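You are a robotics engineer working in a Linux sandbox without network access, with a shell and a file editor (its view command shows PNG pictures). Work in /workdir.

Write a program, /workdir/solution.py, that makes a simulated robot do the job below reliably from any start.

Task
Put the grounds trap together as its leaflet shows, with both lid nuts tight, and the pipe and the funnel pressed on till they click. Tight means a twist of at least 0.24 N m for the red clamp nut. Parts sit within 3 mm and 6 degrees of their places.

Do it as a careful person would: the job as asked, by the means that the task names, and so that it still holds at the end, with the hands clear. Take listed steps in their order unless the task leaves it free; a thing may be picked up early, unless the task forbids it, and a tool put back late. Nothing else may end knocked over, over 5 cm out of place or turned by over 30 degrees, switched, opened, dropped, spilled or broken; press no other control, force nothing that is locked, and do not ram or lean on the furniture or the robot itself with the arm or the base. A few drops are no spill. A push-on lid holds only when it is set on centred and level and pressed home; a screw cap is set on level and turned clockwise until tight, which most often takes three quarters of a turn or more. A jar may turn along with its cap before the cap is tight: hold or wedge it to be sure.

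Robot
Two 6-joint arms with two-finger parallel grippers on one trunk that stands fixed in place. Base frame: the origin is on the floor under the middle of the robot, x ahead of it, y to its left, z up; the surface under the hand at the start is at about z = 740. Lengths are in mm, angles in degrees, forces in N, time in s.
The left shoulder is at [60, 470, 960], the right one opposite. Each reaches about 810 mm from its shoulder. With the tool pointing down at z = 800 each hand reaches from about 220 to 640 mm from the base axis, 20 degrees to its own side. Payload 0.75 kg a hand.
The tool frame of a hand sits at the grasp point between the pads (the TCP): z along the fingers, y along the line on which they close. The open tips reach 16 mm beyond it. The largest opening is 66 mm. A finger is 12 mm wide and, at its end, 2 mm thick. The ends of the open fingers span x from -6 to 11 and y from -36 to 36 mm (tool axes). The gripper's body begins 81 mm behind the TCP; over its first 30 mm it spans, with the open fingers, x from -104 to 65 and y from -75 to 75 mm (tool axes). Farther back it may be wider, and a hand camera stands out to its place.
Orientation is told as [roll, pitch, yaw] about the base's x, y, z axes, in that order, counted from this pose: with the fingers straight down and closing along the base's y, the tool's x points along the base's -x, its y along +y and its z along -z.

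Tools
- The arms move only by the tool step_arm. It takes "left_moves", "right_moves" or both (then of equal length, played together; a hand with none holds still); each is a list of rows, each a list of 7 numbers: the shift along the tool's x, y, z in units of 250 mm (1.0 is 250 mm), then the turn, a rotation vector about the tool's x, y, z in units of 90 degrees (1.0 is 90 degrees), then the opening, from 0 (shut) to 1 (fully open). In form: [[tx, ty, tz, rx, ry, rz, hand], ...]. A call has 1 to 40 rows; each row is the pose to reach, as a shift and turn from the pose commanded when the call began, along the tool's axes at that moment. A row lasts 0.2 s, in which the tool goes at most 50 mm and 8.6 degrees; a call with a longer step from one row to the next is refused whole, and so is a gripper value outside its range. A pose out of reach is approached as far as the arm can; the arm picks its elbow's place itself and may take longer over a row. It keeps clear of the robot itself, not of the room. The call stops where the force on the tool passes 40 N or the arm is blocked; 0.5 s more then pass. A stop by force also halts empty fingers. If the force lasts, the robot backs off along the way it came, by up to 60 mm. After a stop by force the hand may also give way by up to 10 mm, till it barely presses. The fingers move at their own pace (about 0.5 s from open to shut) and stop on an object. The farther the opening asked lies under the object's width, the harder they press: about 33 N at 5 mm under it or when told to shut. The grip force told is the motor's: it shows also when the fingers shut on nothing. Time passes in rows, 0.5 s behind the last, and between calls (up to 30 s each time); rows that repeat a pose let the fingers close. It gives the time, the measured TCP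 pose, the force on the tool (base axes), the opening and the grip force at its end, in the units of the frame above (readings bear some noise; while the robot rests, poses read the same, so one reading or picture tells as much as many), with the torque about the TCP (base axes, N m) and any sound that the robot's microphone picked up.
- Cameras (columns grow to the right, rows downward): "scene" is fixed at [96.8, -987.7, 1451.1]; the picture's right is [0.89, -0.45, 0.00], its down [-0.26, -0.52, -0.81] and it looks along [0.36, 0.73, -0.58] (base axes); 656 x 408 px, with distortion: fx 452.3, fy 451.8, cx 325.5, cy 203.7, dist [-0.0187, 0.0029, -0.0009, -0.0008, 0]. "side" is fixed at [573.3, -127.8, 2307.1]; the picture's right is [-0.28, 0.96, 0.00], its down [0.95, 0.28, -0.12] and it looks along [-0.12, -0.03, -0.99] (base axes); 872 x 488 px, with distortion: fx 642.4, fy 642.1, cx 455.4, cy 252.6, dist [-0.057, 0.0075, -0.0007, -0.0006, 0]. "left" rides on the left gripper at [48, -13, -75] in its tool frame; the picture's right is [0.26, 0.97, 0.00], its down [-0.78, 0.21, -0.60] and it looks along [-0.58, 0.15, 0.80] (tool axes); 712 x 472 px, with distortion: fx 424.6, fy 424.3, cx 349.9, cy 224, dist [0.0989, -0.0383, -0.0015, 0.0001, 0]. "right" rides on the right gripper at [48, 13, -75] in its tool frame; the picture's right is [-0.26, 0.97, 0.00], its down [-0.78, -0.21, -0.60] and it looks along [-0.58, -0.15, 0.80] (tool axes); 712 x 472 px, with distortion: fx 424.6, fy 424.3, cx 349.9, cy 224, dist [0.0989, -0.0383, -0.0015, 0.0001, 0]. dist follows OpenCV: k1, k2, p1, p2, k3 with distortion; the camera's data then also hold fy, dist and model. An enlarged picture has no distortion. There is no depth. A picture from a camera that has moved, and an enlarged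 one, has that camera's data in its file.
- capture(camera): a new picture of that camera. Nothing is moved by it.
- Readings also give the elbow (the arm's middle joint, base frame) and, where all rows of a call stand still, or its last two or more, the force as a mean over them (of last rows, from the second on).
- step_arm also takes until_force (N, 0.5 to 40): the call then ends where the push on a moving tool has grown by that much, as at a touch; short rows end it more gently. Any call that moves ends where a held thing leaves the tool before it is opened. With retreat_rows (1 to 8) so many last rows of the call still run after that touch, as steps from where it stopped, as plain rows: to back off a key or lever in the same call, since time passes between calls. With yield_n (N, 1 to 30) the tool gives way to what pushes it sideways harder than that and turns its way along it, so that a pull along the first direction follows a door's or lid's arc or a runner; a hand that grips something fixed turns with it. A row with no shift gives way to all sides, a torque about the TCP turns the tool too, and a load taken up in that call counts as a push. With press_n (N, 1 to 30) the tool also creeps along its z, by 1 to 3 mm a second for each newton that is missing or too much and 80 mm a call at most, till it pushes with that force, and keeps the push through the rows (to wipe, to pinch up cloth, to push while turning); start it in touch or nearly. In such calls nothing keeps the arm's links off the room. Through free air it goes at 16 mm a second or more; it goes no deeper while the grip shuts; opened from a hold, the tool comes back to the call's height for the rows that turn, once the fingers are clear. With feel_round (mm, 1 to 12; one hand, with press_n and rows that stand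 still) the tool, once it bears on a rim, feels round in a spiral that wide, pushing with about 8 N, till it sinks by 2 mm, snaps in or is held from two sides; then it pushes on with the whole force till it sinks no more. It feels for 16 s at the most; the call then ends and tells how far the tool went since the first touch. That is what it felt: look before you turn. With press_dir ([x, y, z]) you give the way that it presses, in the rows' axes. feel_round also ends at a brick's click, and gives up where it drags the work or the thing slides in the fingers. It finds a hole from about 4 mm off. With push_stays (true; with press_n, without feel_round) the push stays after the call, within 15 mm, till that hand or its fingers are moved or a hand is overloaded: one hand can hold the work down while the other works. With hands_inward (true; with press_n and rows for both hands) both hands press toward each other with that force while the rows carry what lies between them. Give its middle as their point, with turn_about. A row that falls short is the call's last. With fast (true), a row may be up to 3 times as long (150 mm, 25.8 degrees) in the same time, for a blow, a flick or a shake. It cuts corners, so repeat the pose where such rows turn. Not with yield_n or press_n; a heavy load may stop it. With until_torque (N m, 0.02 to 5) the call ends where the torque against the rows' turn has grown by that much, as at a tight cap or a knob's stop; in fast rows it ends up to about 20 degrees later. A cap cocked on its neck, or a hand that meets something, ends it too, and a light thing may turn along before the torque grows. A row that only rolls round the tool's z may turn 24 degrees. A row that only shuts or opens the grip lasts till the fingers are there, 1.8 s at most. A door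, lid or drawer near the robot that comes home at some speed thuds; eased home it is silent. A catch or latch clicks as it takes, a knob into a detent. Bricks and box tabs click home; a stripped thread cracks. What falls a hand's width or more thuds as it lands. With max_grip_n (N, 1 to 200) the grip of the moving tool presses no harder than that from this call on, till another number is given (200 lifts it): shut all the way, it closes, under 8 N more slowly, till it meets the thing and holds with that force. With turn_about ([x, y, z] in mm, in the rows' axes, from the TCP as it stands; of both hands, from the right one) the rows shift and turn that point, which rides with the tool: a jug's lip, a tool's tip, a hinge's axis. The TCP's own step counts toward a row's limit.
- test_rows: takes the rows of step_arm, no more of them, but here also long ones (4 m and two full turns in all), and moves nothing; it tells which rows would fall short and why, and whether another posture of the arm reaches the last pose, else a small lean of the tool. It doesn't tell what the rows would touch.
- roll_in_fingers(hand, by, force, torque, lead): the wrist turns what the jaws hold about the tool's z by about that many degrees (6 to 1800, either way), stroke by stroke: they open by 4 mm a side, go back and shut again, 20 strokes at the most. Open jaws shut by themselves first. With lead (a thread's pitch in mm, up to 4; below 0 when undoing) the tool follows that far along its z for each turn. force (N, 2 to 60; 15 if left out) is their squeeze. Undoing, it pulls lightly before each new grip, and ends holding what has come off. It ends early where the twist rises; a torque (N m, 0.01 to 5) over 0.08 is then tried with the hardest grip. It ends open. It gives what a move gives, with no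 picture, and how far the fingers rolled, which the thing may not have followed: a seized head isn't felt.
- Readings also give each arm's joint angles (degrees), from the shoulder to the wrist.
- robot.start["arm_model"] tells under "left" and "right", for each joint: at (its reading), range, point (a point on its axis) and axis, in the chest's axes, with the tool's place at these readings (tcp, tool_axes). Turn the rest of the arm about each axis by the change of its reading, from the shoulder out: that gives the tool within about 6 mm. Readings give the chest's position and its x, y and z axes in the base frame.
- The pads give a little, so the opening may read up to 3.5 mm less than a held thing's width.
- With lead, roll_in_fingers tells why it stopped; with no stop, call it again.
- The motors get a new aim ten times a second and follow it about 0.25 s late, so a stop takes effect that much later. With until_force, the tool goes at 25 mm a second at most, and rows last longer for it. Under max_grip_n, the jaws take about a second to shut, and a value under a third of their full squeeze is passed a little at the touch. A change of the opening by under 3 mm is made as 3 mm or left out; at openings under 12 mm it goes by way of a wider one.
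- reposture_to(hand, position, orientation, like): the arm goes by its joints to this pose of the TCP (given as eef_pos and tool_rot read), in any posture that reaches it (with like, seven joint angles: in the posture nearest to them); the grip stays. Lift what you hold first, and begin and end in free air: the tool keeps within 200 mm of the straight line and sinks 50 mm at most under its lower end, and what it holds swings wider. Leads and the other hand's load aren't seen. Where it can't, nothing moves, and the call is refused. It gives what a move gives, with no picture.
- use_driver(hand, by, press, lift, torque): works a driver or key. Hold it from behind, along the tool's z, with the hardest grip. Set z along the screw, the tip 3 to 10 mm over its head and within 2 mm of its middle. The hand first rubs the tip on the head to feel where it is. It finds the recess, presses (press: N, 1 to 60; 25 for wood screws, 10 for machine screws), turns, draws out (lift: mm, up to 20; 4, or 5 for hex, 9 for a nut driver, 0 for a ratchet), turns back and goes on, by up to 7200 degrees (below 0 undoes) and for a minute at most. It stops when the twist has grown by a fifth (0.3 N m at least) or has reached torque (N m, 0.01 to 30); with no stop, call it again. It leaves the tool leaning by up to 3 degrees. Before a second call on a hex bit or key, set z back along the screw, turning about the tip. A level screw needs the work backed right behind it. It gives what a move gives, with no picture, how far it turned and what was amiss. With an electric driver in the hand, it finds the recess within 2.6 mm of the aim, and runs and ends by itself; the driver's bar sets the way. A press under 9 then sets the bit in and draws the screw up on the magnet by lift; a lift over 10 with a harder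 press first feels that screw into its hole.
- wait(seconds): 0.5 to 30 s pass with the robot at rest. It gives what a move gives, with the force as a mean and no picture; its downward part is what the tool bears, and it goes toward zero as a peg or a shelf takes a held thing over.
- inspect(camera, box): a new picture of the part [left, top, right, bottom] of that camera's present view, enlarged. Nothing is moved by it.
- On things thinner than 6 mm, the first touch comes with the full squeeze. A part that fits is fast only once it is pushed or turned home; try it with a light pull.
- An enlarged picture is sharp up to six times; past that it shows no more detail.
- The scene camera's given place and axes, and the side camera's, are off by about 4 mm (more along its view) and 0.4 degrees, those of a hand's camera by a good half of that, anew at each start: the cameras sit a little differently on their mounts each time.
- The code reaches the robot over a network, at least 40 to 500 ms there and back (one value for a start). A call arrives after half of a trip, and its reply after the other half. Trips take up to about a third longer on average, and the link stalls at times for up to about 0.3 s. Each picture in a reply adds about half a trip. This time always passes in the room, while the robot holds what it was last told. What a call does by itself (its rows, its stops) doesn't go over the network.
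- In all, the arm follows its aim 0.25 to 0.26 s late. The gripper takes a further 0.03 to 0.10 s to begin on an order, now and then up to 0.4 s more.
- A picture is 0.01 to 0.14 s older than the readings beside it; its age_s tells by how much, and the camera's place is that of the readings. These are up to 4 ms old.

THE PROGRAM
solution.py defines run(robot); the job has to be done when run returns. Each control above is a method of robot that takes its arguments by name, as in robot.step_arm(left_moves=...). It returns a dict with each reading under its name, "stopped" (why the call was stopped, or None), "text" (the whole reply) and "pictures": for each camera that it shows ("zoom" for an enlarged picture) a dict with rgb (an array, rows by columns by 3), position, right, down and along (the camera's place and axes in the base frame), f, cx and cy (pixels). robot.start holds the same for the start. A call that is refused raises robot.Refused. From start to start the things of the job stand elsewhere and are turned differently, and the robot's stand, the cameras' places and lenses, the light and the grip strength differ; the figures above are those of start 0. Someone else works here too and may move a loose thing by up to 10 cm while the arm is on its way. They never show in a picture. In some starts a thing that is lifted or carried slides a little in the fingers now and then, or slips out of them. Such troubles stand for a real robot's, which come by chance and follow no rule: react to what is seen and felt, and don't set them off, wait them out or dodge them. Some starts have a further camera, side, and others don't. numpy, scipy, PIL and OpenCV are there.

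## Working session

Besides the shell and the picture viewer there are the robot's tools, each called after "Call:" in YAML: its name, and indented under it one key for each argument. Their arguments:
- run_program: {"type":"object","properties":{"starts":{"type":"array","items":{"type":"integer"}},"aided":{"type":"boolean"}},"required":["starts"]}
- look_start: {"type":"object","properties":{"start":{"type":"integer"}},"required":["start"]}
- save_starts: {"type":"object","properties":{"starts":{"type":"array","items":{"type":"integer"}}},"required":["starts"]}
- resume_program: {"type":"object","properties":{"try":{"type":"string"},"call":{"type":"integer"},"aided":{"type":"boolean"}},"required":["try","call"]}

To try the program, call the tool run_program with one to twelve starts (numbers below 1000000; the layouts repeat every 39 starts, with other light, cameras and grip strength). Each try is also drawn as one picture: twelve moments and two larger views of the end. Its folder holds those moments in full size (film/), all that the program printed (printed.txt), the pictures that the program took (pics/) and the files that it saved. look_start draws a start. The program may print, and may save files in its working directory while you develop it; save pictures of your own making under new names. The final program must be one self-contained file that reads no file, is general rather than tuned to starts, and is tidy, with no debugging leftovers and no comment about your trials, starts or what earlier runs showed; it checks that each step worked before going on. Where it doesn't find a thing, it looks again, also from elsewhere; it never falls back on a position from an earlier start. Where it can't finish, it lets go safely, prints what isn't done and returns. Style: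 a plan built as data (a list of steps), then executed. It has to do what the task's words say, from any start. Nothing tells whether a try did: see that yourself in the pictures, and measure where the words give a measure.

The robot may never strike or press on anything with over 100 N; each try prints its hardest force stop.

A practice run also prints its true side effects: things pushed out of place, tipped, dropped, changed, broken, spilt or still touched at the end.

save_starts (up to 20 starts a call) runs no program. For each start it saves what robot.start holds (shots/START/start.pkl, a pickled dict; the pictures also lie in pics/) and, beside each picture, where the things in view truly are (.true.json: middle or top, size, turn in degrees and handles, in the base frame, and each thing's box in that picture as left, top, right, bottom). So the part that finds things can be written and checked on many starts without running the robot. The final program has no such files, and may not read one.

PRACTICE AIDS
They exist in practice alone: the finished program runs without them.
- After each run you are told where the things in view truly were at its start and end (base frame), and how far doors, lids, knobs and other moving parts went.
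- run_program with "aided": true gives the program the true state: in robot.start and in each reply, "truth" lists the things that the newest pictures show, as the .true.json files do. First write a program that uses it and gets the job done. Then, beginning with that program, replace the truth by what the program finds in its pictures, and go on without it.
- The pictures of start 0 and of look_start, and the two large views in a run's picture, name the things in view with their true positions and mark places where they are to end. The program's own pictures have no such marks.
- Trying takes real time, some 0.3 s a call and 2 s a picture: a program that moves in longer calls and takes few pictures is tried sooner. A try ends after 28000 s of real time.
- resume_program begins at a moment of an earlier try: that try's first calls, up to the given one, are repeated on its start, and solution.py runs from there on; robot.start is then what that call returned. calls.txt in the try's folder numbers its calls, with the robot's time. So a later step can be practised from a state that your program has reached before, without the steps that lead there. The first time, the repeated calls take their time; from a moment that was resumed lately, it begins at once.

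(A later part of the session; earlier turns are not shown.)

```bash
cd /workdir && cat src/d_vision.py src/e_belief.py
```

```text
# ----------------------------------------------------------------------------------------------
# Pictures, and the edges in them
# ----------------------------------------------------------------------------------------------

def camera_pose(picture):
    u, _, vt = np.linalg.svd(np.column_stack([picture['right'], picture['down'], picture['along']]))
    return pose(picture['position'], u @ vt)


class Lens:
    """A camera's projection; T is where it stands."""

    def __init__(self, picture, T):
        self.T = T
        self.height, self.width = picture['rgb'].shape[:2]
        self.f = np.array([picture['f'], picture.get('fy', picture['f'])], float)
        self.middle = np.array([picture['cx'], picture['cy']], float)
        self.dist = np.asarray(picture.get('dist', np.zeros(5)), float)

    def eye(self):
        return self.T[:3, 3]

    def pixels(self, local):
        """Pixels of points given in the camera's axes; far outside the picture if not in front."""
        xy = local[..., :2] / np.maximum(local[..., 2:], 1e-3)
        k1, k2, p1, p2, k3 = self.dist
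        x, y = xy[..., 0], xy[..., 1]
        r = np.minimum(x * x + y * y, 1.6)
        bent = np.stack([x * k + 2 * p1 * x * y + p2 * (r + 2 * x * x),
                         y * k + 2 * p2 * x * y + p1 * (r + 2 * y * y)], -1)
        return np.clip(bent * self.f + self.middle, -2e4, 2e4)

    def project(self, points):
        return self.pixels(apply(inv(self.T), points))

    def rays(self, pixels):
        flat_pixels = ((np.asarray(pixels, float) - self.middle) / self.f).reshape(-1, 1, 2)
        xy = cv2.undistortPoints(flat_pixels, np.eye(3), self.dist).reshape(-1, 2)
        return unit(np.c_[xy, np.ones(len(xy))] @ self.T[:3, :3].T)

    def on_plane(self, pixels, z):
        rays = self.rays(pixels)
        return self.eye() + rays * ((z - self.eye()[2]) / rays[:, 2:])

    def inside(self, pixels, margin=3):
        return ((pixels >= margin) & (pixels < (self.width - margin, self.height - margin))).all(-1)

    def shows(self, pixels):
        return self.inside(pixels)


class View(Lens):
    """A picture; locate() gives its camera's present pose and how that depends on the beliefs."""

    BINS = 8
    TONES = np.array([[1, 1, 1], [1.5, -1.5, 0], [0.9, 0.9, -1.8]], np.float32) / 3

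    def __init__(self, picture, locate):
        super().__init__(picture, locate()[0])
        self.rgb, self.locate, self.stale = picture['rgb'], locate, False
        self.free = np.ones((self.height, self.width), np.uint8)
        logs = np.log(self.rgb.astype(np.float32) + 25)
        self.tones = cv2.GaussianBlur(cv2.transform(logs, self.TONES), (0, 0), 0.6)
        steps = np.linalg.norm(self.tones[::3, 2:] - self.tones[::3, :-2], axis=2)
        self.grain = max(float(np.median(np.append(steps[steps > 0], 0))) / 2, 0.002)
        self._slopes = {}

    def refresh(self):
        self.T, self.J = self.locate()

    def sample(self, layer, pixels):
        u, v = np.rint(pixels[..., 0]).astype(int), np.rint(pixels[..., 1]).astype(int)
        return layer[np.clip(v, 0, self.height - 1), np.clip(u, 0, self.width - 1)]

    def shows(self, pixels):
        """Whether pixels lie in the picture and not on the robot."""
        return self.inside(pixels) & (self.sample(self.free, pixels) > 0)

    def blank(self, points, margin):
        """Leave out the convex hull of points (base frame), with a margin in pixels."""
        points = (points[:, None] + points[None]).reshape(-1, 3) / 2
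        local = apply(inv(self.T), points)
        if (local[:, 2] > 2).sum() > 2:
            hull = cv2.convexHull(np.rint(self.pixels(local[local[:, 2] > 2])).astype(np.int32))
            cv2.fillConvexPoly(self.free, hull, 0)
            cv2.polylines(self.free, [hull], True, 0, int(2 * min(margin, 100)) + 1)

    def slopes(self, blur):
        """For each edge direction, a map of how clearly such an edge lies within blur pixels."""
        if blur not in self._slopes:
            gx, gy = (cv2.Sobel(self.tones, cv2.CV_32F, *order, scale=1 / 8) for order in ((1, 0), (0, 1)))
            xx, yy, xy = (gx * gx).sum(2), (gy * gy).sum(2), (gx * gy).sum(2)
            a, b = cv2.blur(xx - yy, (3, 3)), cv2.blur(2 * xy, (3, 3))
            power = np.hypot(a, b)
            clear = power / (power + (3 * self.grain + 0.006) ** 2) * cv2.erode(self.free, np.ones((5, 5), np.uint8))
            direction = np.arctan2(b, a)
            disc = cv2.getStructuringElement(cv2.MORPH_ELLIPSE, (2 * blur + 1,) * 2)
            maps = []
            for k in range(self.BINS):
                agree = np.maximum(np.cos(direction - np.float32(2 * np.pi * k / self.BINS)), 0)
                near = cv2.dilate((clear * agree * agree * agree).astype(np.float32), disc)
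                maps.append(cv2.GaussianBlur(near, (0, 0), 0.6 * blur))
            maps = np.array(maps)
            self._slopes[blur] = maps - 0.7 * maps.mean(0)
        return self._slopes[blur]

    def sweep(self, pixels, normals, weights, span, blur):
        """How well edges agree with the picture as they are shifted by up to span steps of blur pixels."""
        maps = self.slopes(blur)
        bins = np.rint(np.arctan2(normals[:, 1], normals[:, 0]) / np.pi * self.BINS).astype(int) % self.BINS
        score = np.zeros((2 * span + 1, 2 * span + 1), np.float32)
        corners = np.rint(pixels).astype(int) - span * blur
        firsts = np.maximum(-(corners // blur), 0)
        for k, (u, v), (i, j), weight in zip(bins, corners.tolist(), firsts.tolist(), weights / weights.sum()):
            window = maps[k, v + j * blur:max(v + 2 * span * blur + 1, 0):blur,
                          u + i * blur:max(u + 2 * span * blur + 1, 0):blur]
            score[j:j + window.shape[0], i:i + window.shape[1]] += np.float32(weight) * window
        return score

    def crossings(self, pixels, normals, tones, reach, keep=5):
        """Offsets and clarity of the strongest edges on lines through pixels along normals.

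        An edge counts less where the picture changes against the expected tone.
        """
        offsets = np.arange(-int(reach) - 2, int(reach) + 3, dtype=float)
        along = np.c_[-normals[:, 1], normals[:, 0]]
        profile = 0
        for side in (-1.5, 0, 1.5):
            at = ((pixels + side * along)[:, None] + offsets[:, None] * normals[:, None]).astype(np.float32)
            profile = profile + cv2.remap(self.tones, at, None, cv2.INTER_CUBIC, borderMode=cv2.BORDER_REPLICATE)
        change = (profile[:, 2:] - profile[:, :-2]) / 6
        slope = np.linalg.norm(change, axis=2)
        left, peak, right = slope[:, :-2], slope[:, 1:-1], slope[:, 2:]
        places = offsets[2:-2] + np.clip(0.5 * (right - left) / np.maximum(2 * peak - left - right, 1e-9), -1, 1)
        clarity = peak ** 2 / (peak ** 2 + (2.5 * self.grain + 0.004) ** 2)
        clarity *= (peak > left) & (peak >= right) & (peak > 1.5 * self.grain)
        clarity *= self.shows(pixels[:, None] + places[..., None] * normals[:, None])
        clarity *= np.where((change[:, 1:-1] * tones[:, None]).sum(2) < -0.25 * peak, 0.25, 1)
        clarity *= 0.6 + 0.4 * peak / np.maximum(peak.max(1, keepdims=True), 1e-9)
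        best = np.argsort(-clarity, axis=1)[:, :keep]
        return np.take_along_axis(places, best, 1), np.take_along_axis(clarity, best, 1)


class Trace:
    """The edges of one body that one view should show, with screens standing in the way."""

    def __init__(self, view, body, screens=()):
        self.view, self.body = view, body
        eye = apply(inv(body.T), view.eye())
        marks = body.shape.edges(eye)
        points, tangents, inward, lengths = marks[:, :3], marks[:, 3:6], marks[:, 6:9], marks[:, 9]
        world = apply(body.T, points)
        pixels = view.project(world)
        index = np.flatnonzero(view.shows(pixels))
        index = index[~body.shape.hides(points[index], eye)]
        for other in screens:
            if other is not body and other.shape.may_hide(other.T, world[index], view.eye()):
                back = inv(other.T)
                index = index[~other.shape.hides(apply(back, world[index]), apply(back, view.eye()), 0.1)]
        ahead = view.project(apply(body.T, points[index] + 0.1 * tangents[index])) - pixels[index]
        scale = view.f[0] / np.linalg.norm(points[index] - eye, axis=1)
        stretch = np.linalg.norm(ahead, axis=1) / (0.1 * scale)
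        good = stretch > 0.15
        index = index[good]
        self.points, self.pixels, self.scale = points[index], pixels[index], scale[good]
        self.normals = unit(np.c_[ahead[good, 1], -ahead[good, 0]])
        self.lengths = np.minimum(lengths[index], 8) * stretch[good]
        self.seen = float(self.lengths.sum())
        self.centre = world[index].mean(0) if len(index) else body.T[:3, 3]
        across = view.project(apply(body.T, self.points + 0.1 * inward[index])) - self.pixels
        self.tones = np.sign(((across * self.normals).sum(1)).round(6))[:, None] * body.shape.tone
        self.noise = np.hypot(0.55, 0.22 * self.scale)

    def flow(self):
        """How the pixels move as the body shifts and turns about centre (points x 2 x 6)."""
        world = apply(self.body.T, self.points)
        here = self.view.project(world)
        shifts = np.stack([self.view.project(world + 0.05 * axis) - here for axis in (X, Y, Z)], 2) / 0.05
        return np.concatenate([shifts, np.radians(np.cross((world - self.centre)[:, None], shifts))], 2)

    def search(self, reach):
        """Find the picture's edges within reach (mm) of where the shape's edges lie."""
        self.reach = np.clip(reach * self.scale, 3, 60)
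        self.offsets, self.clarity = self.view.crossings(self.pixels, self.normals, self.tones, self.reach.max())
        self.levers = np.einsum('ni,nij->nj', self.normals, self.flow())

    def odds(self, narrow):
        """Each point's ways (pixels) to the edges that were found, and the odds that they are its own."""
        moved = ((self.view.project(apply(self.body.T, self.points)) - self.pixels) * self.normals).sum(1)
        ways = self.offsets - moved[:, None]
        width = np.maximum(self.reach * narrow, self.noise)
        return ways, self.clarity * np.exp(-0.5 * (ways / width[:, None]) ** 2)

    def pull(self, narrow):
        """Normal equations for the body's shift and turn as the camera sees them."""
        ways, odds = self.odds(narrow)
        total = odds.sum(1)
        weights = total / (total + 0.15) * self.lengths / 12 / self.noise ** 2
        way = (odds * ways).sum(1) / (total + 1e-9)
        return self.levers.T @ (self.levers * weights[:, None]), self.levers.T @ (weights * way)

    def match(self):
        """The share of the edges that the picture shows where they should be."""
        return float(self.odds(0.25)[1].max(1) @ self.lengths / self.seen)


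# ----------------------------------------------------------------------------------------------
# Beliefs: one Kalman filter over the poses of parts and cameras and the arms' errors
# ----------------------------------------------------------------------------------------------

def twists(point, axes=np.eye(3)):
    """Twists about the base's origin of unit shifts along axes and unit turns about them at point."""
    J = np.zeros((6, 6))
    J[:3, :3] = J[3:, 3:] = axes
    J[:3, 3:] = np.radians(np.cross(point, axes.T)).T
    return J


class Numbers:
    """Some numbers among the beliefs."""

    def __init__(self, beliefs, spread):
        self.value, self.spread = np.zeros(len(spread)), np.array(spread, float)
        beliefs.add(self, spread)

    def nudge(self, step):
        self.value = self.value + step


class Body:
    """A pose among the beliefs: of a fixed camera or a part, which may be in an arm's hand.

    It counts as seen where a view shows at least so many mm of its edges, and enough of them match.
    """

    least, enough = 40.0, 0.4

    def __init__(self, beliefs, shape=None):
        self.beliefs, self.shape, self.holder, self.pivot = beliefs, shape, None, np.zeros(3)
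        self.value = self.T = np.eye(4)
        beliefs.add(self, np.zeros(6))

    def put(self, T, spread, holder=None, pivot=(0, 0, 0)):
        """Start afresh at pose T; spread is the doubt in its shifts and its turns about pivot.

        With a holder, T and spread are in the axes of that arm's tool.
        """
        self.value, self.holder, self.pivot = T, holder, np.array(pivot, float)
        self.beliefs.reset(self, spread)
        self.refresh()

    def nudge(self, step):
        self.value = shifted(turned(self.value, step[3:], apply(self.value, self.pivot)), step[:3])

    def locate(self):
        """The pose in the base frame, and its twist for a change in each of the beliefs."""
        parent, J = self.holder.locate() if self.holder else (np.eye(4), self.beliefs.no_twist())
        T = parent @ self.value
        J[:, self.slot] = twists(apply(T, self.pivot), parent[:3, :3])
        return T, J

    def refresh(self):
        self.T, self.J = self.locate()


class Beliefs:
    """All that is estimated, with its covariance P, and the ways to correct it by pictures."""

    def __init__(self):
        self.blocks, self.P, self.moved = [], np.zeros((0, 0)), np.zeros(0)
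        self.chance = np.random.default_rng(0)

    def add(self, block, spread):
        block.slot = slice(len(self.P), len(self.P) + len(spread))
        self.blocks.append(block)
        self.P, self.moved = np.pad(self.P, (0, len(spread))), np.pad(self.moved, (0, len(spread)))
        self.reset(block, spread)

    def no_twist(self):
        return np.zeros((6, len(self.P)))

    def reset(self, block, spread, keep=0.0):
        """Keep only a share of what ties a block to the others, and add to its doubt."""
        self.P = self.P.copy()
        self.P[block.slot] *= keep
        self.P[:, block.slot] *= keep
        self.P[block.slot, block.slot] += np.diag(np.square(spread))

    def loosen(self, block, spread):
        self.reset(block, spread, 1.0)

    def save(self):
        return self.P, self.moved, [block.value for block in self.blocks]

    def restore(self, saved):
        self.P, self.moved, values = saved
        for block, value in zip(self.blocks, values):
            block.value = value

    @staticmethod
    def relative(J, other, point):
        """Shift and turn, about point, of one thing against another for a change in each belief."""
        return twists(-point) @ (J - other)

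    def doubt(self, body, other, point):
        """Standard deviation of body's shift and turn against other, about point."""
        G = self.relative(body.locate()[1], other.locate()[1], point)
        return np.sqrt(np.maximum(np.diag(G @ self.P @ G.T), 0))

    def _step(self, pulls, origin):
        """One Gauss-Newton step on pulls, with P as the covariance about origin; gives the surprise."""
        rows, Hs, gs = [], [], []
        for trace, (H, g) in pulls:
            sight = trace.centre - trace.view.eye()
            floor = np.diag(np.repeat([0.7, 0.15] if trace.view.stale else [0.12, 0.04], 3) ** 2)
            floor[:3, :3] += np.outer(sight, sight) * 0.002 ** 2
            soften = np.linalg.inv(np.eye(6) + H @ floor)
            rows.append(self.relative(trace.body.J, trace.view.J, trace.centre))
            Hs.append(soften @ H)
            gs.append(soften @ g)
        G, H, done = np.vstack(rows), block_diag(*Hs), self.moved - origin
        PG = self.P @ G.T
        gain = np.linalg.inv(np.eye(len(H)) + H @ G @ PG)
        strain = gain @ (np.concatenate(gs) + H @ G @ done)
        step = PG @ strain - done
        self.moved = self.moved + step
        for block in self.blocks:
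            block.nudge(step[block.slot])
        for item in {item for trace, _ in pulls for item in (trace.view, trace.body)}:
            item.refresh()
        self._gained = PG, gain @ H
        return float(strain @ G @ PG @ strain)

    def _fit(self, pairs, screens, reaches, origin):
        """Lay the bodies' edges on those of the views; gives the last traces and the surprise."""
        traces, surprise = [], 0.0
        for reach in reaches:
            traces = [trace for trace in (Trace(view, body, screens) for view, body in pairs) if trace.seen > 15]
            if not traces:
                return [], 0.0
            for trace in traces:
                trace.search(reach)
            for narrow in (0.6, 0.5, 0.4, 0.33, 0.25, 0.25):
                surprise = self._step([(trace, trace.pull(narrow)) for trace in traces], origin)
        PG, weight = self._gained
        self.P = self.P - PG @ ((weight + weight.T) / 2) @ PG.T
        return traces, surprise

    def _guesses(self, trace, count):
        """Likely shifts and turns of a body in a view, and the reach (mm) that a fit from them needs."""
        G = self.relative(trace.body.J, trace.view.J, trace.centre)
        cover = G @ self.P @ G.T + 1e-6 * np.eye(6)
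        some = np.arange(0, len(trace.points), len(trace.points) // 160 + 1)
        flow, scale = trace.flow()[some], float(np.median(trace.scale))
        slide = flow.mean(0)
        wander = slide @ cover @ slide.T
        bend = np.sqrt(np.einsum('nij,jk,nik->n', flow - slide, cover, flow - slide).mean())
        far = np.sqrt(np.linalg.eigvalsh(wander)[-1])
        if max(far, bend) < max(0.7 * scale, 1.2):
            return [np.zeros(6)], 2.5
        blur = int(np.clip(max(far / 5, bend / 4, scale * 0.7), 1, 8))
        span = int(min(3.2 * far, 220) / blur) + 2
        shifts = np.stack(np.meshgrid(*[np.arange(-span, span + 1) * blur] * 2), -1)
        follow = cover @ slide.T @ np.linalg.inv(wander)
        unlikely = np.einsum('abi,ij,abj->ab', shifts, np.linalg.inv(wander + blur ** 2 * np.eye(2)), shifts)
        shapes = self.chance.multivariate_normal(np.zeros(6), cover, int(np.clip(8 * (bend / blur) ** 2, 1, 60)))
        shapes[0], found = 0, []
        for twist in shapes - shapes @ (follow @ slide).T:
            moved = shifted(turned(trace.body.T, twist[3:], trace.centre), twist[:3])
            pixels = trace.view.project(apply(moved, trace.points[some]))
            score = trace.view.sweep(pixels, trace.normals[some], trace.lengths[some], span, blur) - 0.006 * unlikely
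            for _ in range(count):
                v, u = np.unravel_index(score.argmax(), score.shape)
                found.append((score[v, u], pixels + shifts[v, u] - trace.pixels[some]))
                score[max(v - 2, 0):v + 3, max(u - 2, 0):u + 3] = -np.inf
        ways = []
        for _, way in sorted(found, key=lambda entry: -entry[0]):
            if len(ways) < count and all(np.abs(way - other).mean() > 1.5 * blur for other in ways):
                ways.append(way)
        A = flow.reshape(-1, 6)
        solver = np.linalg.solve(A.T @ A + len(A) * 0.1 * blur ** 2 * np.linalg.inv(cover), A.T)
        return [solver @ way.ravel() for way in ways], float(np.clip(2.5 * blur / scale, 3, 12))

    def lock(self, view, body, screens, count=3):
        """Look for a body in a view, about where it is believed to be; gives the match if found, else 0."""
        for item in (view, body, *screens):
            item.refresh()
        trace = Trace(view, body, screens)
        if trace.seen < body.least:
            return 0.0
        start = best = self.save()
        merit, match = -np.inf, 0.0
        guesses, reach = self._guesses(trace, count)
        for twist in guesses:
            firm = np.diag([1e2] * 6)
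            self._step([(trace, (firm, firm @ twist))], start[1])
            for screen in screens:
                screen.refresh()
            traces, surprise = self._fit([(view, body)], screens, sorted({reach, 2.5, 1.2}, reverse=True), start[1])
            if traces and traces[0].seen >= body.least and surprise < 45:
                share = traces[0].match()
                if share > body.enough and share - 0.004 * surprise > merit:
                    merit, match, best = share - 0.004 * surprise, share, self.save()
            self.restore(start)
            view.refresh()
            body.refresh()
        self.restore(best)
        for item in (view, body, *screens):
            item.refresh()
        return match

    def observe(self, views, bodies, screens):
        """Correct the beliefs by the views; gives the match of each view and body that agree."""
        P, origin = self.P, self.moved
        matches = {(view, body): self.lock(view, body, screens) for body in bodies
                   for view in sorted(views, key=lambda view: -Trace(view, body, screens).seen)}
        matches = {pair: match for pair, match in matches.items() if match}
        if len(matches) > 1:
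            locked, self.P = self.save(), P
            if not self._fit(list(matches), screens, (2, 1.2), origin)[0]:
                self.restore(locked)
        for item in (*views, *screens):
            item.refresh()
        return matches
```

```bash
cd /workdir && cat src/f_kin.py src/g_arm.py
```

```text
# ----------------------------------------------------------------------------------------------
# Kinematics: waist, shoulder, elbow, forearm roll, wrist pitch, wrist roll
# ----------------------------------------------------------------------------------------------

class Linkage:
    """One arm's geometry; the left arm's mirrored joints are counted like the right arm's."""

    JOINTS = [0, 1, 3, 4, 5, 6]

    def __init__(self, model, chest):
        points = np.array(model['point'], float)
        side = np.sign(model['axis'][0][2])
        self.signs = np.array([side, 1, 1, side, 1, side])
        self.low, self.high = np.sort(np.array(model['range'])[self.JOINTS] * self.signs[:, None], 1).T
        self.shoulder = points[1] + np.round(chest, -1)
        upper = points[3] - points[1]
        self.upper, self.fore = norm(upper), norm(points[5] - points[3])
        self.hand = norm(np.array(model['tcp']) - points[5])
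        at = self.angles(model['at'])
        ahead = upper @ rot(Z * at[0])[:, 0]
        self.crook = np.degrees(np.arctan2(ahead, upper[2])) - at[1]

    def angles(self, readings):
        return np.array(readings, float)[self.JOINTS] * self.signs

    def chain(self, q):
        """Each joint's axis and a point on it, and the tool's pose."""
        waist = rot(Z * q[0])
        elbow = self.shoulder + self.upper * (waist @ rot(Y * (q[1] + self.crook)))[:, 2]
        forearm = waist @ rot(Y * (q[1] + q[2])) @ rot(Z * q[3])
        wrist = elbow + self.fore * forearm[:, 2]
        tool = forearm @ rot(Y * q[4]) @ rot(Z * q[5])
        axes = np.array([Z, waist[:, 1], waist[:, 1], forearm[:, 2], forearm[:, 1], tool[:, 2]])
        points = np.array([self.shoulder, self.shoulder, elbow, wrist, wrist, wrist])
        return axes, points, pose(wrist + self.hand * tool[:, 2], tool)

    def forward(self, q):
        return self.chain(q)[2]

    def jacobian(self, q):
        """The TCP's shift and the tool's turn (base axes) for a degree in each joint."""
        axes, points, T = self.chain(q)
        return np.c_[np.radians(np.cross(axes, T[:3, 3] - points)), axes].T

    def loads(self, q):
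        """The share of its greatest load by gravity that each joint bears."""
        upper, fore, roll, pitch = np.radians([q[..., 1] + self.crook, q[..., 1] + q[..., 2], q[..., 3], q[..., 4]])
        hand = np.cos(pitch) * np.sin(fore) + np.sin(pitch) * np.cos(roll) * np.cos(fore)
        elbow = np.sin(fore) + 0.2 * hand
        wrist = np.sin(pitch) * np.cos(fore) + np.cos(pitch) * np.cos(roll) * np.sin(fore)
        return np.moveaxis(np.array([0 * fore, 0.6 * np.sin(upper) + 0.4 * elbow, elbow,
                                     np.sin(pitch) * np.sin(roll) * np.sin(fore), wrist, 0 * fore]), 0, -1)

    def inverse(self, T):
        """Joint angles (elbow up, wrist bent down) of one pose or many, and the reach to spare."""
        R = T[..., :3, :3]
        wrist = T[..., :3, 3] - self.hand * R[..., 2] - self.shoulder
        out, span = np.hypot(wrist[..., 0], wrist[..., 1]), np.linalg.norm(wrist, axis=-1)
        waist = np.arctan2(wrist[..., 1], wrist[..., 0])
        bend = np.arccos(np.clip((span ** 2 - self.upper ** 2 - self.fore ** 2) / (2 * self.upper * self.fore), -1, 1))
        upper = np.arctan2(out, wrist[..., 2]) - np.arctan2(self.fore * np.sin(bend), self.upper + self.fore * np.cos(bend))
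        c, s, cf, sf = np.cos(waist), np.sin(waist), np.cos(upper + bend), np.sin(upper + bend)
        forearm = np.stack([np.stack([c * cf, s * cf, -sf], -1), np.stack([-s, c, 0 * c], -1),
                            np.stack([c * sf, s * sf, cf], -1)], -2)
        M = forearm @ R
        crook = np.radians(self.crook)
        q = np.stack([waist, upper - crook, bend + crook, np.arctan2(M[..., 1, 2], M[..., 0, 2]),
                      np.arccos(np.clip(M[..., 2, 2], -1, 1)), np.arctan2(M[..., 2, 1], -M[..., 2, 0])], -1)
        return np.degrees(q), self.upper + self.fore - span


# ----------------------------------------------------------------------------------------------
# An arm: where its hand truly is, and how to bring it to a pose in spite of its soft joints
# ----------------------------------------------------------------------------------------------

OPEN = 66.0


class Trouble(Exception):
    """Something didn't go as planned; the step may be tried again."""


class Missing(Trouble):
    """A part isn't where it was believed to be."""

    def __init__(self, part, why='is not where it was'):
        super().__init__(f'the {part.name} {why}')
        self.part = part


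def finger_shape(opening):
    """The outline of both fingers in the tool's axes."""
    shape = Shape((-1, 0, 0))
    for side in (-1, 1):
        y = side * opening / 2
        shape.line((-20.6, y + side * 5.5, -40), (-0.7, y, 15), 20, side * Y)
        shape.line((-0.7, y, 15), (9.5, y, 15), 6, -Z)
        shape.line((9.0, y + side * 2.4, 15), (18.1, y + side * 21.8, -30), 16, -Z)
    return shape


def corners_of(low, high):
    return np.array(list(itertools.product(*zip(low, high))), float)


def finger_hulls(opening):
    """Corners of convex pieces that cover the fingers, in the tool's axes."""
    blade = [(-0.7, 0, 15), (9.5, 0, 15), (9, 2.4, 15), (-26, 7, -55), (22.1, 30.4, -50), (30, 0, -52), (-26, 30, -55)]
    root = [(x, y, z) for x, z in ((33, -55), (29, -49), (-26, -55), (-20, -78), (26, -72)) for y in (1, 34)]
    return [(np.array(corners, float) + Y * opening / 2) * (1, side, 1) for side in (-1, 1) for corners in (blade, root)]


def body_hulls(side):
    """The same for the gripper's rail, its camera, the bracket opposite, and the wrist."""
    bracket = [(x, y, z) for x, z in ((-20, -135), (-70, -140), (-110, -119), (-96, -94), (-20, -113)) for y in (-23, 23)]
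    return [corners_of((-21, -75, -102), (21, 75, -76)), corners_of((25, -13 * side - 12, -96), (65, -13 * side + 12, -68)),
            np.array(bracket, float), corners_of((-34, -34, -235), (34, 34, -102))]


def scatter(hull, spacing):
    """Points on the lines between a hull's corners, about so far apart."""
    points = np.vstack([np.linspace(a, b, int(norm(a - b) / spacing) + 2) for a, b in itertools.combinations(hull, 2)])
    outer = np.abs(points @ ConvexHull(hull).equations[:, :3].T + ConvexHull(hull).equations[:, 3]).min(1) < 0.5
    return thinned(np.vstack([hull, points[outer]]), spacing)


class Friction:
    """How far each joint comes to rest from its aim, by its load and the way it last went."""

    def __init__(self):
        self.terms = np.array([[0, 0, 0.25, 0], [0, 1, 0.75, 0.6], [0, 0, 0.45, 0],
                               [0, 0, 0.25, 0], [0, 0, 0.25, 0], [0, 0, 0.25, 0]], float)
        self.P = np.tile(np.diag([0.3, 0.5, 0.1, 0.15]) ** 2, (6, 1, 1))

    @staticmethod
    def _features(loads, way):
        return np.stack([1 + 0 * loads, loads, -way + 0 * loads, -way * np.abs(loads)], -1)

    def offset(self, loads, way):
        return (self.terms * self._features(loads, way)).sum(-1)

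    def learn(self, loads, way, error):
        """A joint that was to stand still tells by its creeping, but less."""
        features, noise = self._features(loads, way), np.where(way, [0.1, 0.25, 0.22, 0.13, 0.17, 0.13], 0.4)
        self.P[:, 0, 0] += 0.05 ** 2
        spread = np.einsum('jab,jb->ja', self.P, features)
        gain = spread / ((spread * features).sum(1) + noise ** 2)[:, None]
        self.terms += gain * np.clip(error * np.where(way, 1, 2), -1.5, 1.5)[:, None]
        self.P -= gain[:, :, None] * spread[:, None]

    def forget_drift(self):
        self.terms[:, 0] = self.P[:, 0] = self.P[:, :, 0] = 0
        self.P[:, 0, 0] = 0.22 ** 2


class Arm:
    """One arm. Joint angles q are as the motors read; poses are where the fingers truly are."""

    ERRORS = [2.2] * 6 + [0, 0.6, 0.6, 0.25, 0.25, 0] + [0.8] * 3 + [0.25] * 3 + [1.2] * 3 + [0.12] * 3
    WOBBLE = [0.45] * 3 + [0.09] * 3
    STIFFNESS = np.array([2.5, 4.5, 5.5, 1.1, 2.8, 0.3])  # N m for a degree

    def __init__(self, robot, name, beliefs):
        start = robot.start
        self.robot, self.name, self.beliefs = robot, name, beliefs
        self.links, self.friction = Linkage(start['arm_model'][name], start['chest position']), Friction()
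        self.side = np.sign(self.links.shoulder[1])
        self.errors, self.wobble = Numbers(beliefs, self.ERRORS), Numbers(beliefs, self.WOBBLE)
        self.q = self.links.angles(start[name + '_joint angles'])
        self.read(start)
        self.commanded, self.in_step = self.links.forward(self.q), False
        self.asked, self.held, self.other, self.sounds = OPEN, None, None, ''
        self.parked = np.array([20 * self.side, -30, 90, 0, 110, 0])
        self.lens = Lens(start['pictures'][name], np.eye(4))
        self.told_mount = inv(self.links.forward(self.q)) @ camera_pose(start['pictures'][name])
        self.mount = self.measure_mount(start['pictures'][name])
        self.finger_points = np.vstack([scatter(hull, 7) for hull in finger_hulls(0)[2:]])
        self.body_points = np.vstack([scatter(hull, 14) for hull in body_hulls(self.side)])

    def measure_mount(self, picture):
        """The camera's pose on the tool, from where it sees its own fingers."""
        beliefs = Beliefs()
        camera, fingers = Body(beliefs), Body(beliefs, finger_shape(self.opening))
        camera.put(self.told_mount, [3.5] * 3 + [0.25] * 3)
        beliefs.lock(View(picture, camera.locate), fingers, ())
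        return camera.value

    def read(self, reply):
        """Take over a reply's readings."""
        turn = Rotation.from_euler('xyz', reply[self.name + '_tool_rot'], degrees=True).as_matrix()
        self._moved_to(self.links.angles(reply[self.name + '_joint angles']), 0.04,
                       pose(reply[self.name + '_eef_pos'], turn @ DOWN))
        self.reply, self.opening = reply, reply[self.name + '_opening']
        self.force, self.torque = np.array(reply[self.name + '_force']), np.array(reply[self.name + '_torque'])

    def read_picture(self, picture):
        """Take over the pose that a picture of this arm's camera was made from; the joints creep at rest."""
        self._moved_to(self.q, 1.0, camera_pose(picture) @ inv(self.told_mount))

    def _moved_to(self, q, spread, T):
        """Joint angles and the tool's pose together are finer than either."""
        miss = np.r_[gap(self.links.forward(q), T)]
        J, weights = self.links.jacobian(q), np.repeat([0.15, 0.05], 3) ** -2.0
        q = q + np.linalg.solve(J.T @ (J * weights[:, None]) + np.eye(6) / spread ** 2, J.T @ (weights * miss))
        keep = np.exp(-np.abs(q - self.q).max() / 20)
        self.q, self.wobble.value = q, self.wobble.value * keep
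        self.beliefs.reset(self.wobble, self.wobble.spread * np.sqrt(1 - keep ** 2), keep)

    def _corrections(self):
        offsets, sag, tool, base = self.errors.value.reshape(4, 6)
        lean = rot(base[3:])
        return (offsets, sag, pose(tool[:3], rot(tool[3:])),
                pose(base[:3] + self.links.shoulder - lean @ self.links.shoulder, lean))

    def _true_chain(self, q):
        offsets, sag, tool, base = self._corrections()
        loads = self.links.loads(q)
        axes, points, T = self.links.chain(q + offsets + sag * loads)
        T = base @ T @ tool
        return loads, axes, points, pose(T[:3, 3] + self.wobble.value[:3], rot(self.wobble.value[3:]) @ T[:3, :3])

    def locate(self, q=None):
        """The tool's true pose at joint angles q, and its twist for a change in each belief."""
        loads, axes, points, T = self._true_chain(self.q if q is None else q)
        joints, J = np.c_[np.radians(np.cross(points, axes)), axes].T, self.beliefs.no_twist()
        J[:, self.errors.slot] = np.hstack([joints, joints * loads, twists(T[:3, 3], T[:3, :3]), twists(points[0])])
        J[:, self.wobble.slot] = twists(T[:3, 3])
        return T, J

    def tool(self, q=None):
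        return self._true_chain(self.q if q is None else q)[-1]

    def locate_camera(self, q):
        T, J = self.locate(q)
        return T @ self.mount, J

    def joints_for(self, T):
        """Joint angles for one true pose or many, and the reach to spare (below 0: out of reach)."""
        offsets, sag, tool, base = self._corrections()
        T = np.array(T)
        T[..., :3, 3] -= self.wobble.value[:3]
        T[..., :3, :3] = rot(-self.wobble.value[3:]) @ T[..., :3, :3]
        q, spare = self.links.inverse(inv(base) @ T @ inv(tool))
        q = q - offsets - sag * self.links.loads(q - offsets)
        q[..., 5] = wrap(q[..., 5])
        room = np.minimum(q - self.links.low, self.links.high - q).min(-1) - 5
        room = np.minimum(room, np.minimum(q[..., 4] - 15, 110 - np.abs(q[..., 3])))
        return q, np.minimum(np.minimum(spare - 3, 10 * room), 10 * (q[..., 2] - self.links.crook - 9))

    def hand_points(self, opening):
        """Points all over the hand, in the tool's axes."""
        finger = self.finger_points + Y * opening / 2
        return np.vstack([finger, finger * (1, -1, 1), self.body_points])

    def balls(self, q):
        """Centres and radii of balls that cover the arm and its hand."""
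        _, points, T = self.links.chain(q + self.errors.value[:6])
        hand = [(0, 0, -15), (0, -40, -75), (0, 40, -75), (45, 0, -90), (-70, 0, -115), (0, 0, -150)]
        centres = np.vstack([np.linspace(points[0], points[2], 6), np.linspace(points[2], points[3], 6), apply(T, hand)])
        return centres, np.array([60] * 7 + [50] * 5 + [45, 55, 55, 40, 50, 60], float)

    def call(self, control, **arguments):
        reply = control(**arguments)
        self.sounds += str(reply.get('heard', ''))
        for arm in (self, self.other):
            arm.read(reply)

    def command(self, poses, **options):
        """One call, with a row for each pose; gives the robot's reason if it stopped."""
        path, steps = [self.commanded, *poses], inv(self.commanded) @ np.array(poses)
        rows = [np.r_[step[:3, 3] / 250, rotvec(step) / 90, self.asked / OPEN].tolist() for step in steps]
        self.call(self.robot.step_arm, **{self.name + '_moves': rows}, **options)
        stopped = self.reply['stopped'] or ('out of reach' if 'out of reach' in self.reply['text'] else None)
        self.commanded = path[-1]
        if stopped or 'press_n' in options:
            self.commanded = self._on_line(path) if stopped and 'line' in stopped else self.links.forward(self.q)
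            self.in_step = False
        if self.held and self.asked == 0 and self.opening < self.held.width - 7:
            part, self.held = self.held, None
            part.rest(part.locate()[0], 0)
            raise Missing(part, 'slipped out of the fingers')
        return stopped

    def send(self, aims, **options):
        """Command the aims (joint angles), a row or more for each."""
        poses = [self.commanded]
        for aim in aims:
            last, T = poses[-1], self.links.forward(aim)
            shift, turn = gap(last, T)
            count = int(max(norm(shift) / 48, norm(turn) / 8.3) / (2.5 if options.get('fast') else 1)) + 1
            poses += [between(last, T, (k + 1) / count) for k in range(count)]
        while len(poses) > 1:
            some = list(itertools.takewhile(lambda T: norm(gap(poses[0], T)[1]) < 170, poses[1:41]))
            stopped = self.command(some, **options)
            if stopped:
                return stopped
            poses = poses[len(some):]
        return None

    def _on_line(self, poses):
        """The pose along a commanded path that lies nearest to the measured one."""
        here = self.links.forward(self.q)[:3, 3]
        options = [between(a, b, share) for a, b in zip(poses, poses[1:]) for share in np.linspace(0, 1, 5)]
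        return min(options, key=lambda T: norm(T[:3, 3] - here))

    def resync(self):
        """In free air, make the robot's commanded pose known again after a stop."""
        if not self.in_step:
            self.friction.forget_drift()
            T = self.links.forward(self.q - self.friction.offset(self.links.loads(self.q), 0))
            angles = Rotation.from_matrix(T[:3, :3] @ DOWN).as_euler('xyz', degrees=True)
            self.call(self.robot.reposture_to, hand=self.name, position=T[:3, 3].tolist(),
                      orientation=angles.tolist(), like=list(self.reply[self.name + '_joint angles']))
            self.commanded, self.in_step = T, True

    def strain(self, q, force):
        """How far the aims have to lie beyond joint angles q for the TCP to exert a force."""
        return np.degrees(np.asarray(force) @ self.links.jacobian(q)[:3]) / 1000 / self.STIFFNESS

    def follow(self, path, free=True, forces=None, **options):
        """Lead the joints along a path of readings. In free air, they end at ease and teach their friction."""
        aims, last, way = [], self.q, np.zeros(6)
        for q in path:
            moves = np.abs(q - last) > 0.06
            way, last = np.where(moves, np.sign(q - last), way), np.where(moves, q, last)
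            aims.append(q - self.friction.offset(self.links.loads(q), way))
        if forces is not None:
            aims = [aim + self.strain(q, force) for aim, q, force in zip(aims, path, forces)]
        loads = self.links.loads(path[-1])
        ease = [path[-1] - self.friction.offset(loads, 0)] * free
        stopped = self.send(aims + [aims[-1]] * 2 + ease, **options)
        if free and not stopped and np.abs(self.q - path[-1]).max() > 4:
            self.in_step, stopped = False, 'it did not follow'
        if free and not stopped:
            self.friction.learn(loads, way, self.q - path[-1])
        return stopped

    def path_to(self, goal, step, start=None):
        """Joint angles along the straight way of the tool to a pose, about step mm apart."""
        here = self.tool(start)
        shift, turn = gap(here, goal)
        count = int(max(norm(shift), 5 * norm(turn)) / step) + 1
        path, spare = self.joints_for([between(here, goal, (k + 1) / count) for k in range(count)])
        if spare.min() < -25 or np.abs(np.diff(np.vstack([self.q, path]), axis=0)).max() > 60:
            raise Trouble(f'the {self.name} arm cannot reach that far')
        return path

    def glide(self, path):
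        stopped = self.follow(path)
        if stopped:
            raise Trouble(f'the {self.name} arm was stopped: {stopped}')

    def move(self, goal, step=20, tolerance=np.inf):
        """Go straight to a pose through free air, and correct till the TCP is within tolerance."""
        for tries in range(5):
            self.glide(self.path_to(goal, step))
            if norm(gap(goal, self.tool())[0] * (1, 1, 0.4)) < tolerance * (1 + tries / 3):
                break

    def aim(self, goal, points):
        """Line up by the light joints, so that the shoulder alone brings points of the tool to where they are at goal.

        The shoulder and the elbow move in jerks of some millimetres. Gives the joint angles at goal.
        """
        def misses(q):
            T = self.tool(q)
            return np.r_[(apply(goal, points) - apply(T, points)).ravel() / np.sqrt(len(points)), gap(T, goal)[1][:2]]
        for tries in range(6):
            J = np.array([misses(self.q) - misses(self.q + turn) for turn in np.eye(6)]).T
            step = np.linalg.solve(J.T @ J + np.diag([1, 0, 1e6, 0.1, 0.1, 0.3]), J.T @ misses(self.q))
            light = self.q + step * (1, 0, 0, 1, 1, 1)
            if tries == 5 or np.abs(apply(self.tool(light) - self.tool(), points)).max() < 0.45 + 0.1 * tries:
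                return self.q + step * (0, 1, 0, 0, 0, 0)
            self.glide([light])

    def feel(self, goal, step, force, first=()):
        """Go by some first joint angles and straight on toward a pose, till something pushes back; tells if it did."""
        return bool(self.follow([*first, *self.path_to(goal, step, *first[-1:])], free=False, until_force=force))

    def feel_round(self, force):
        """Let the part in the hand seek a hole below it, and sink into that."""
        self.stay(press_n=force, feel_round=4, press_dir=(-self.tool()[2, :3]).tolist())

    def push(self, limit, give):
        """Push straight down, harder and harder, till something snaps or the tool has sunk by give."""
        start, height, exerted, self.sounds = self.q, self.tool()[2, 3], np.zeros(3), ''
        way = np.sign(self.strain(start, -Z).round(2))
        for wanted in (*range(8, limit, 4), limit, limit):
            exerted += np.clip(self.force - Z * wanted, -8, 8) * (0.5, 0.5, 0.8)
            aim = start + self.strain(start, exerted) - self.friction.offset(self.links.loads(start), way)
            if self.send([aim] * 2) or 'snap' in self.sounds or height - self.tool()[2, 3] > give:
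                break
        self.ease()
        return 'snap' in self.sounds

    def stay(self, rows=2, **options):
        """Hold the commanded pose for some rows."""
        return self.command([self.commanded] * rows, **options)

    def ease(self):
        """Stop pushing, and stay put."""
        self.send([self.q - self.friction.offset(self.links.loads(self.q), 0)])

    def grip(self, opening):
        self.asked = float(np.clip(opening, 0, OPEN))
        self.stay()
```

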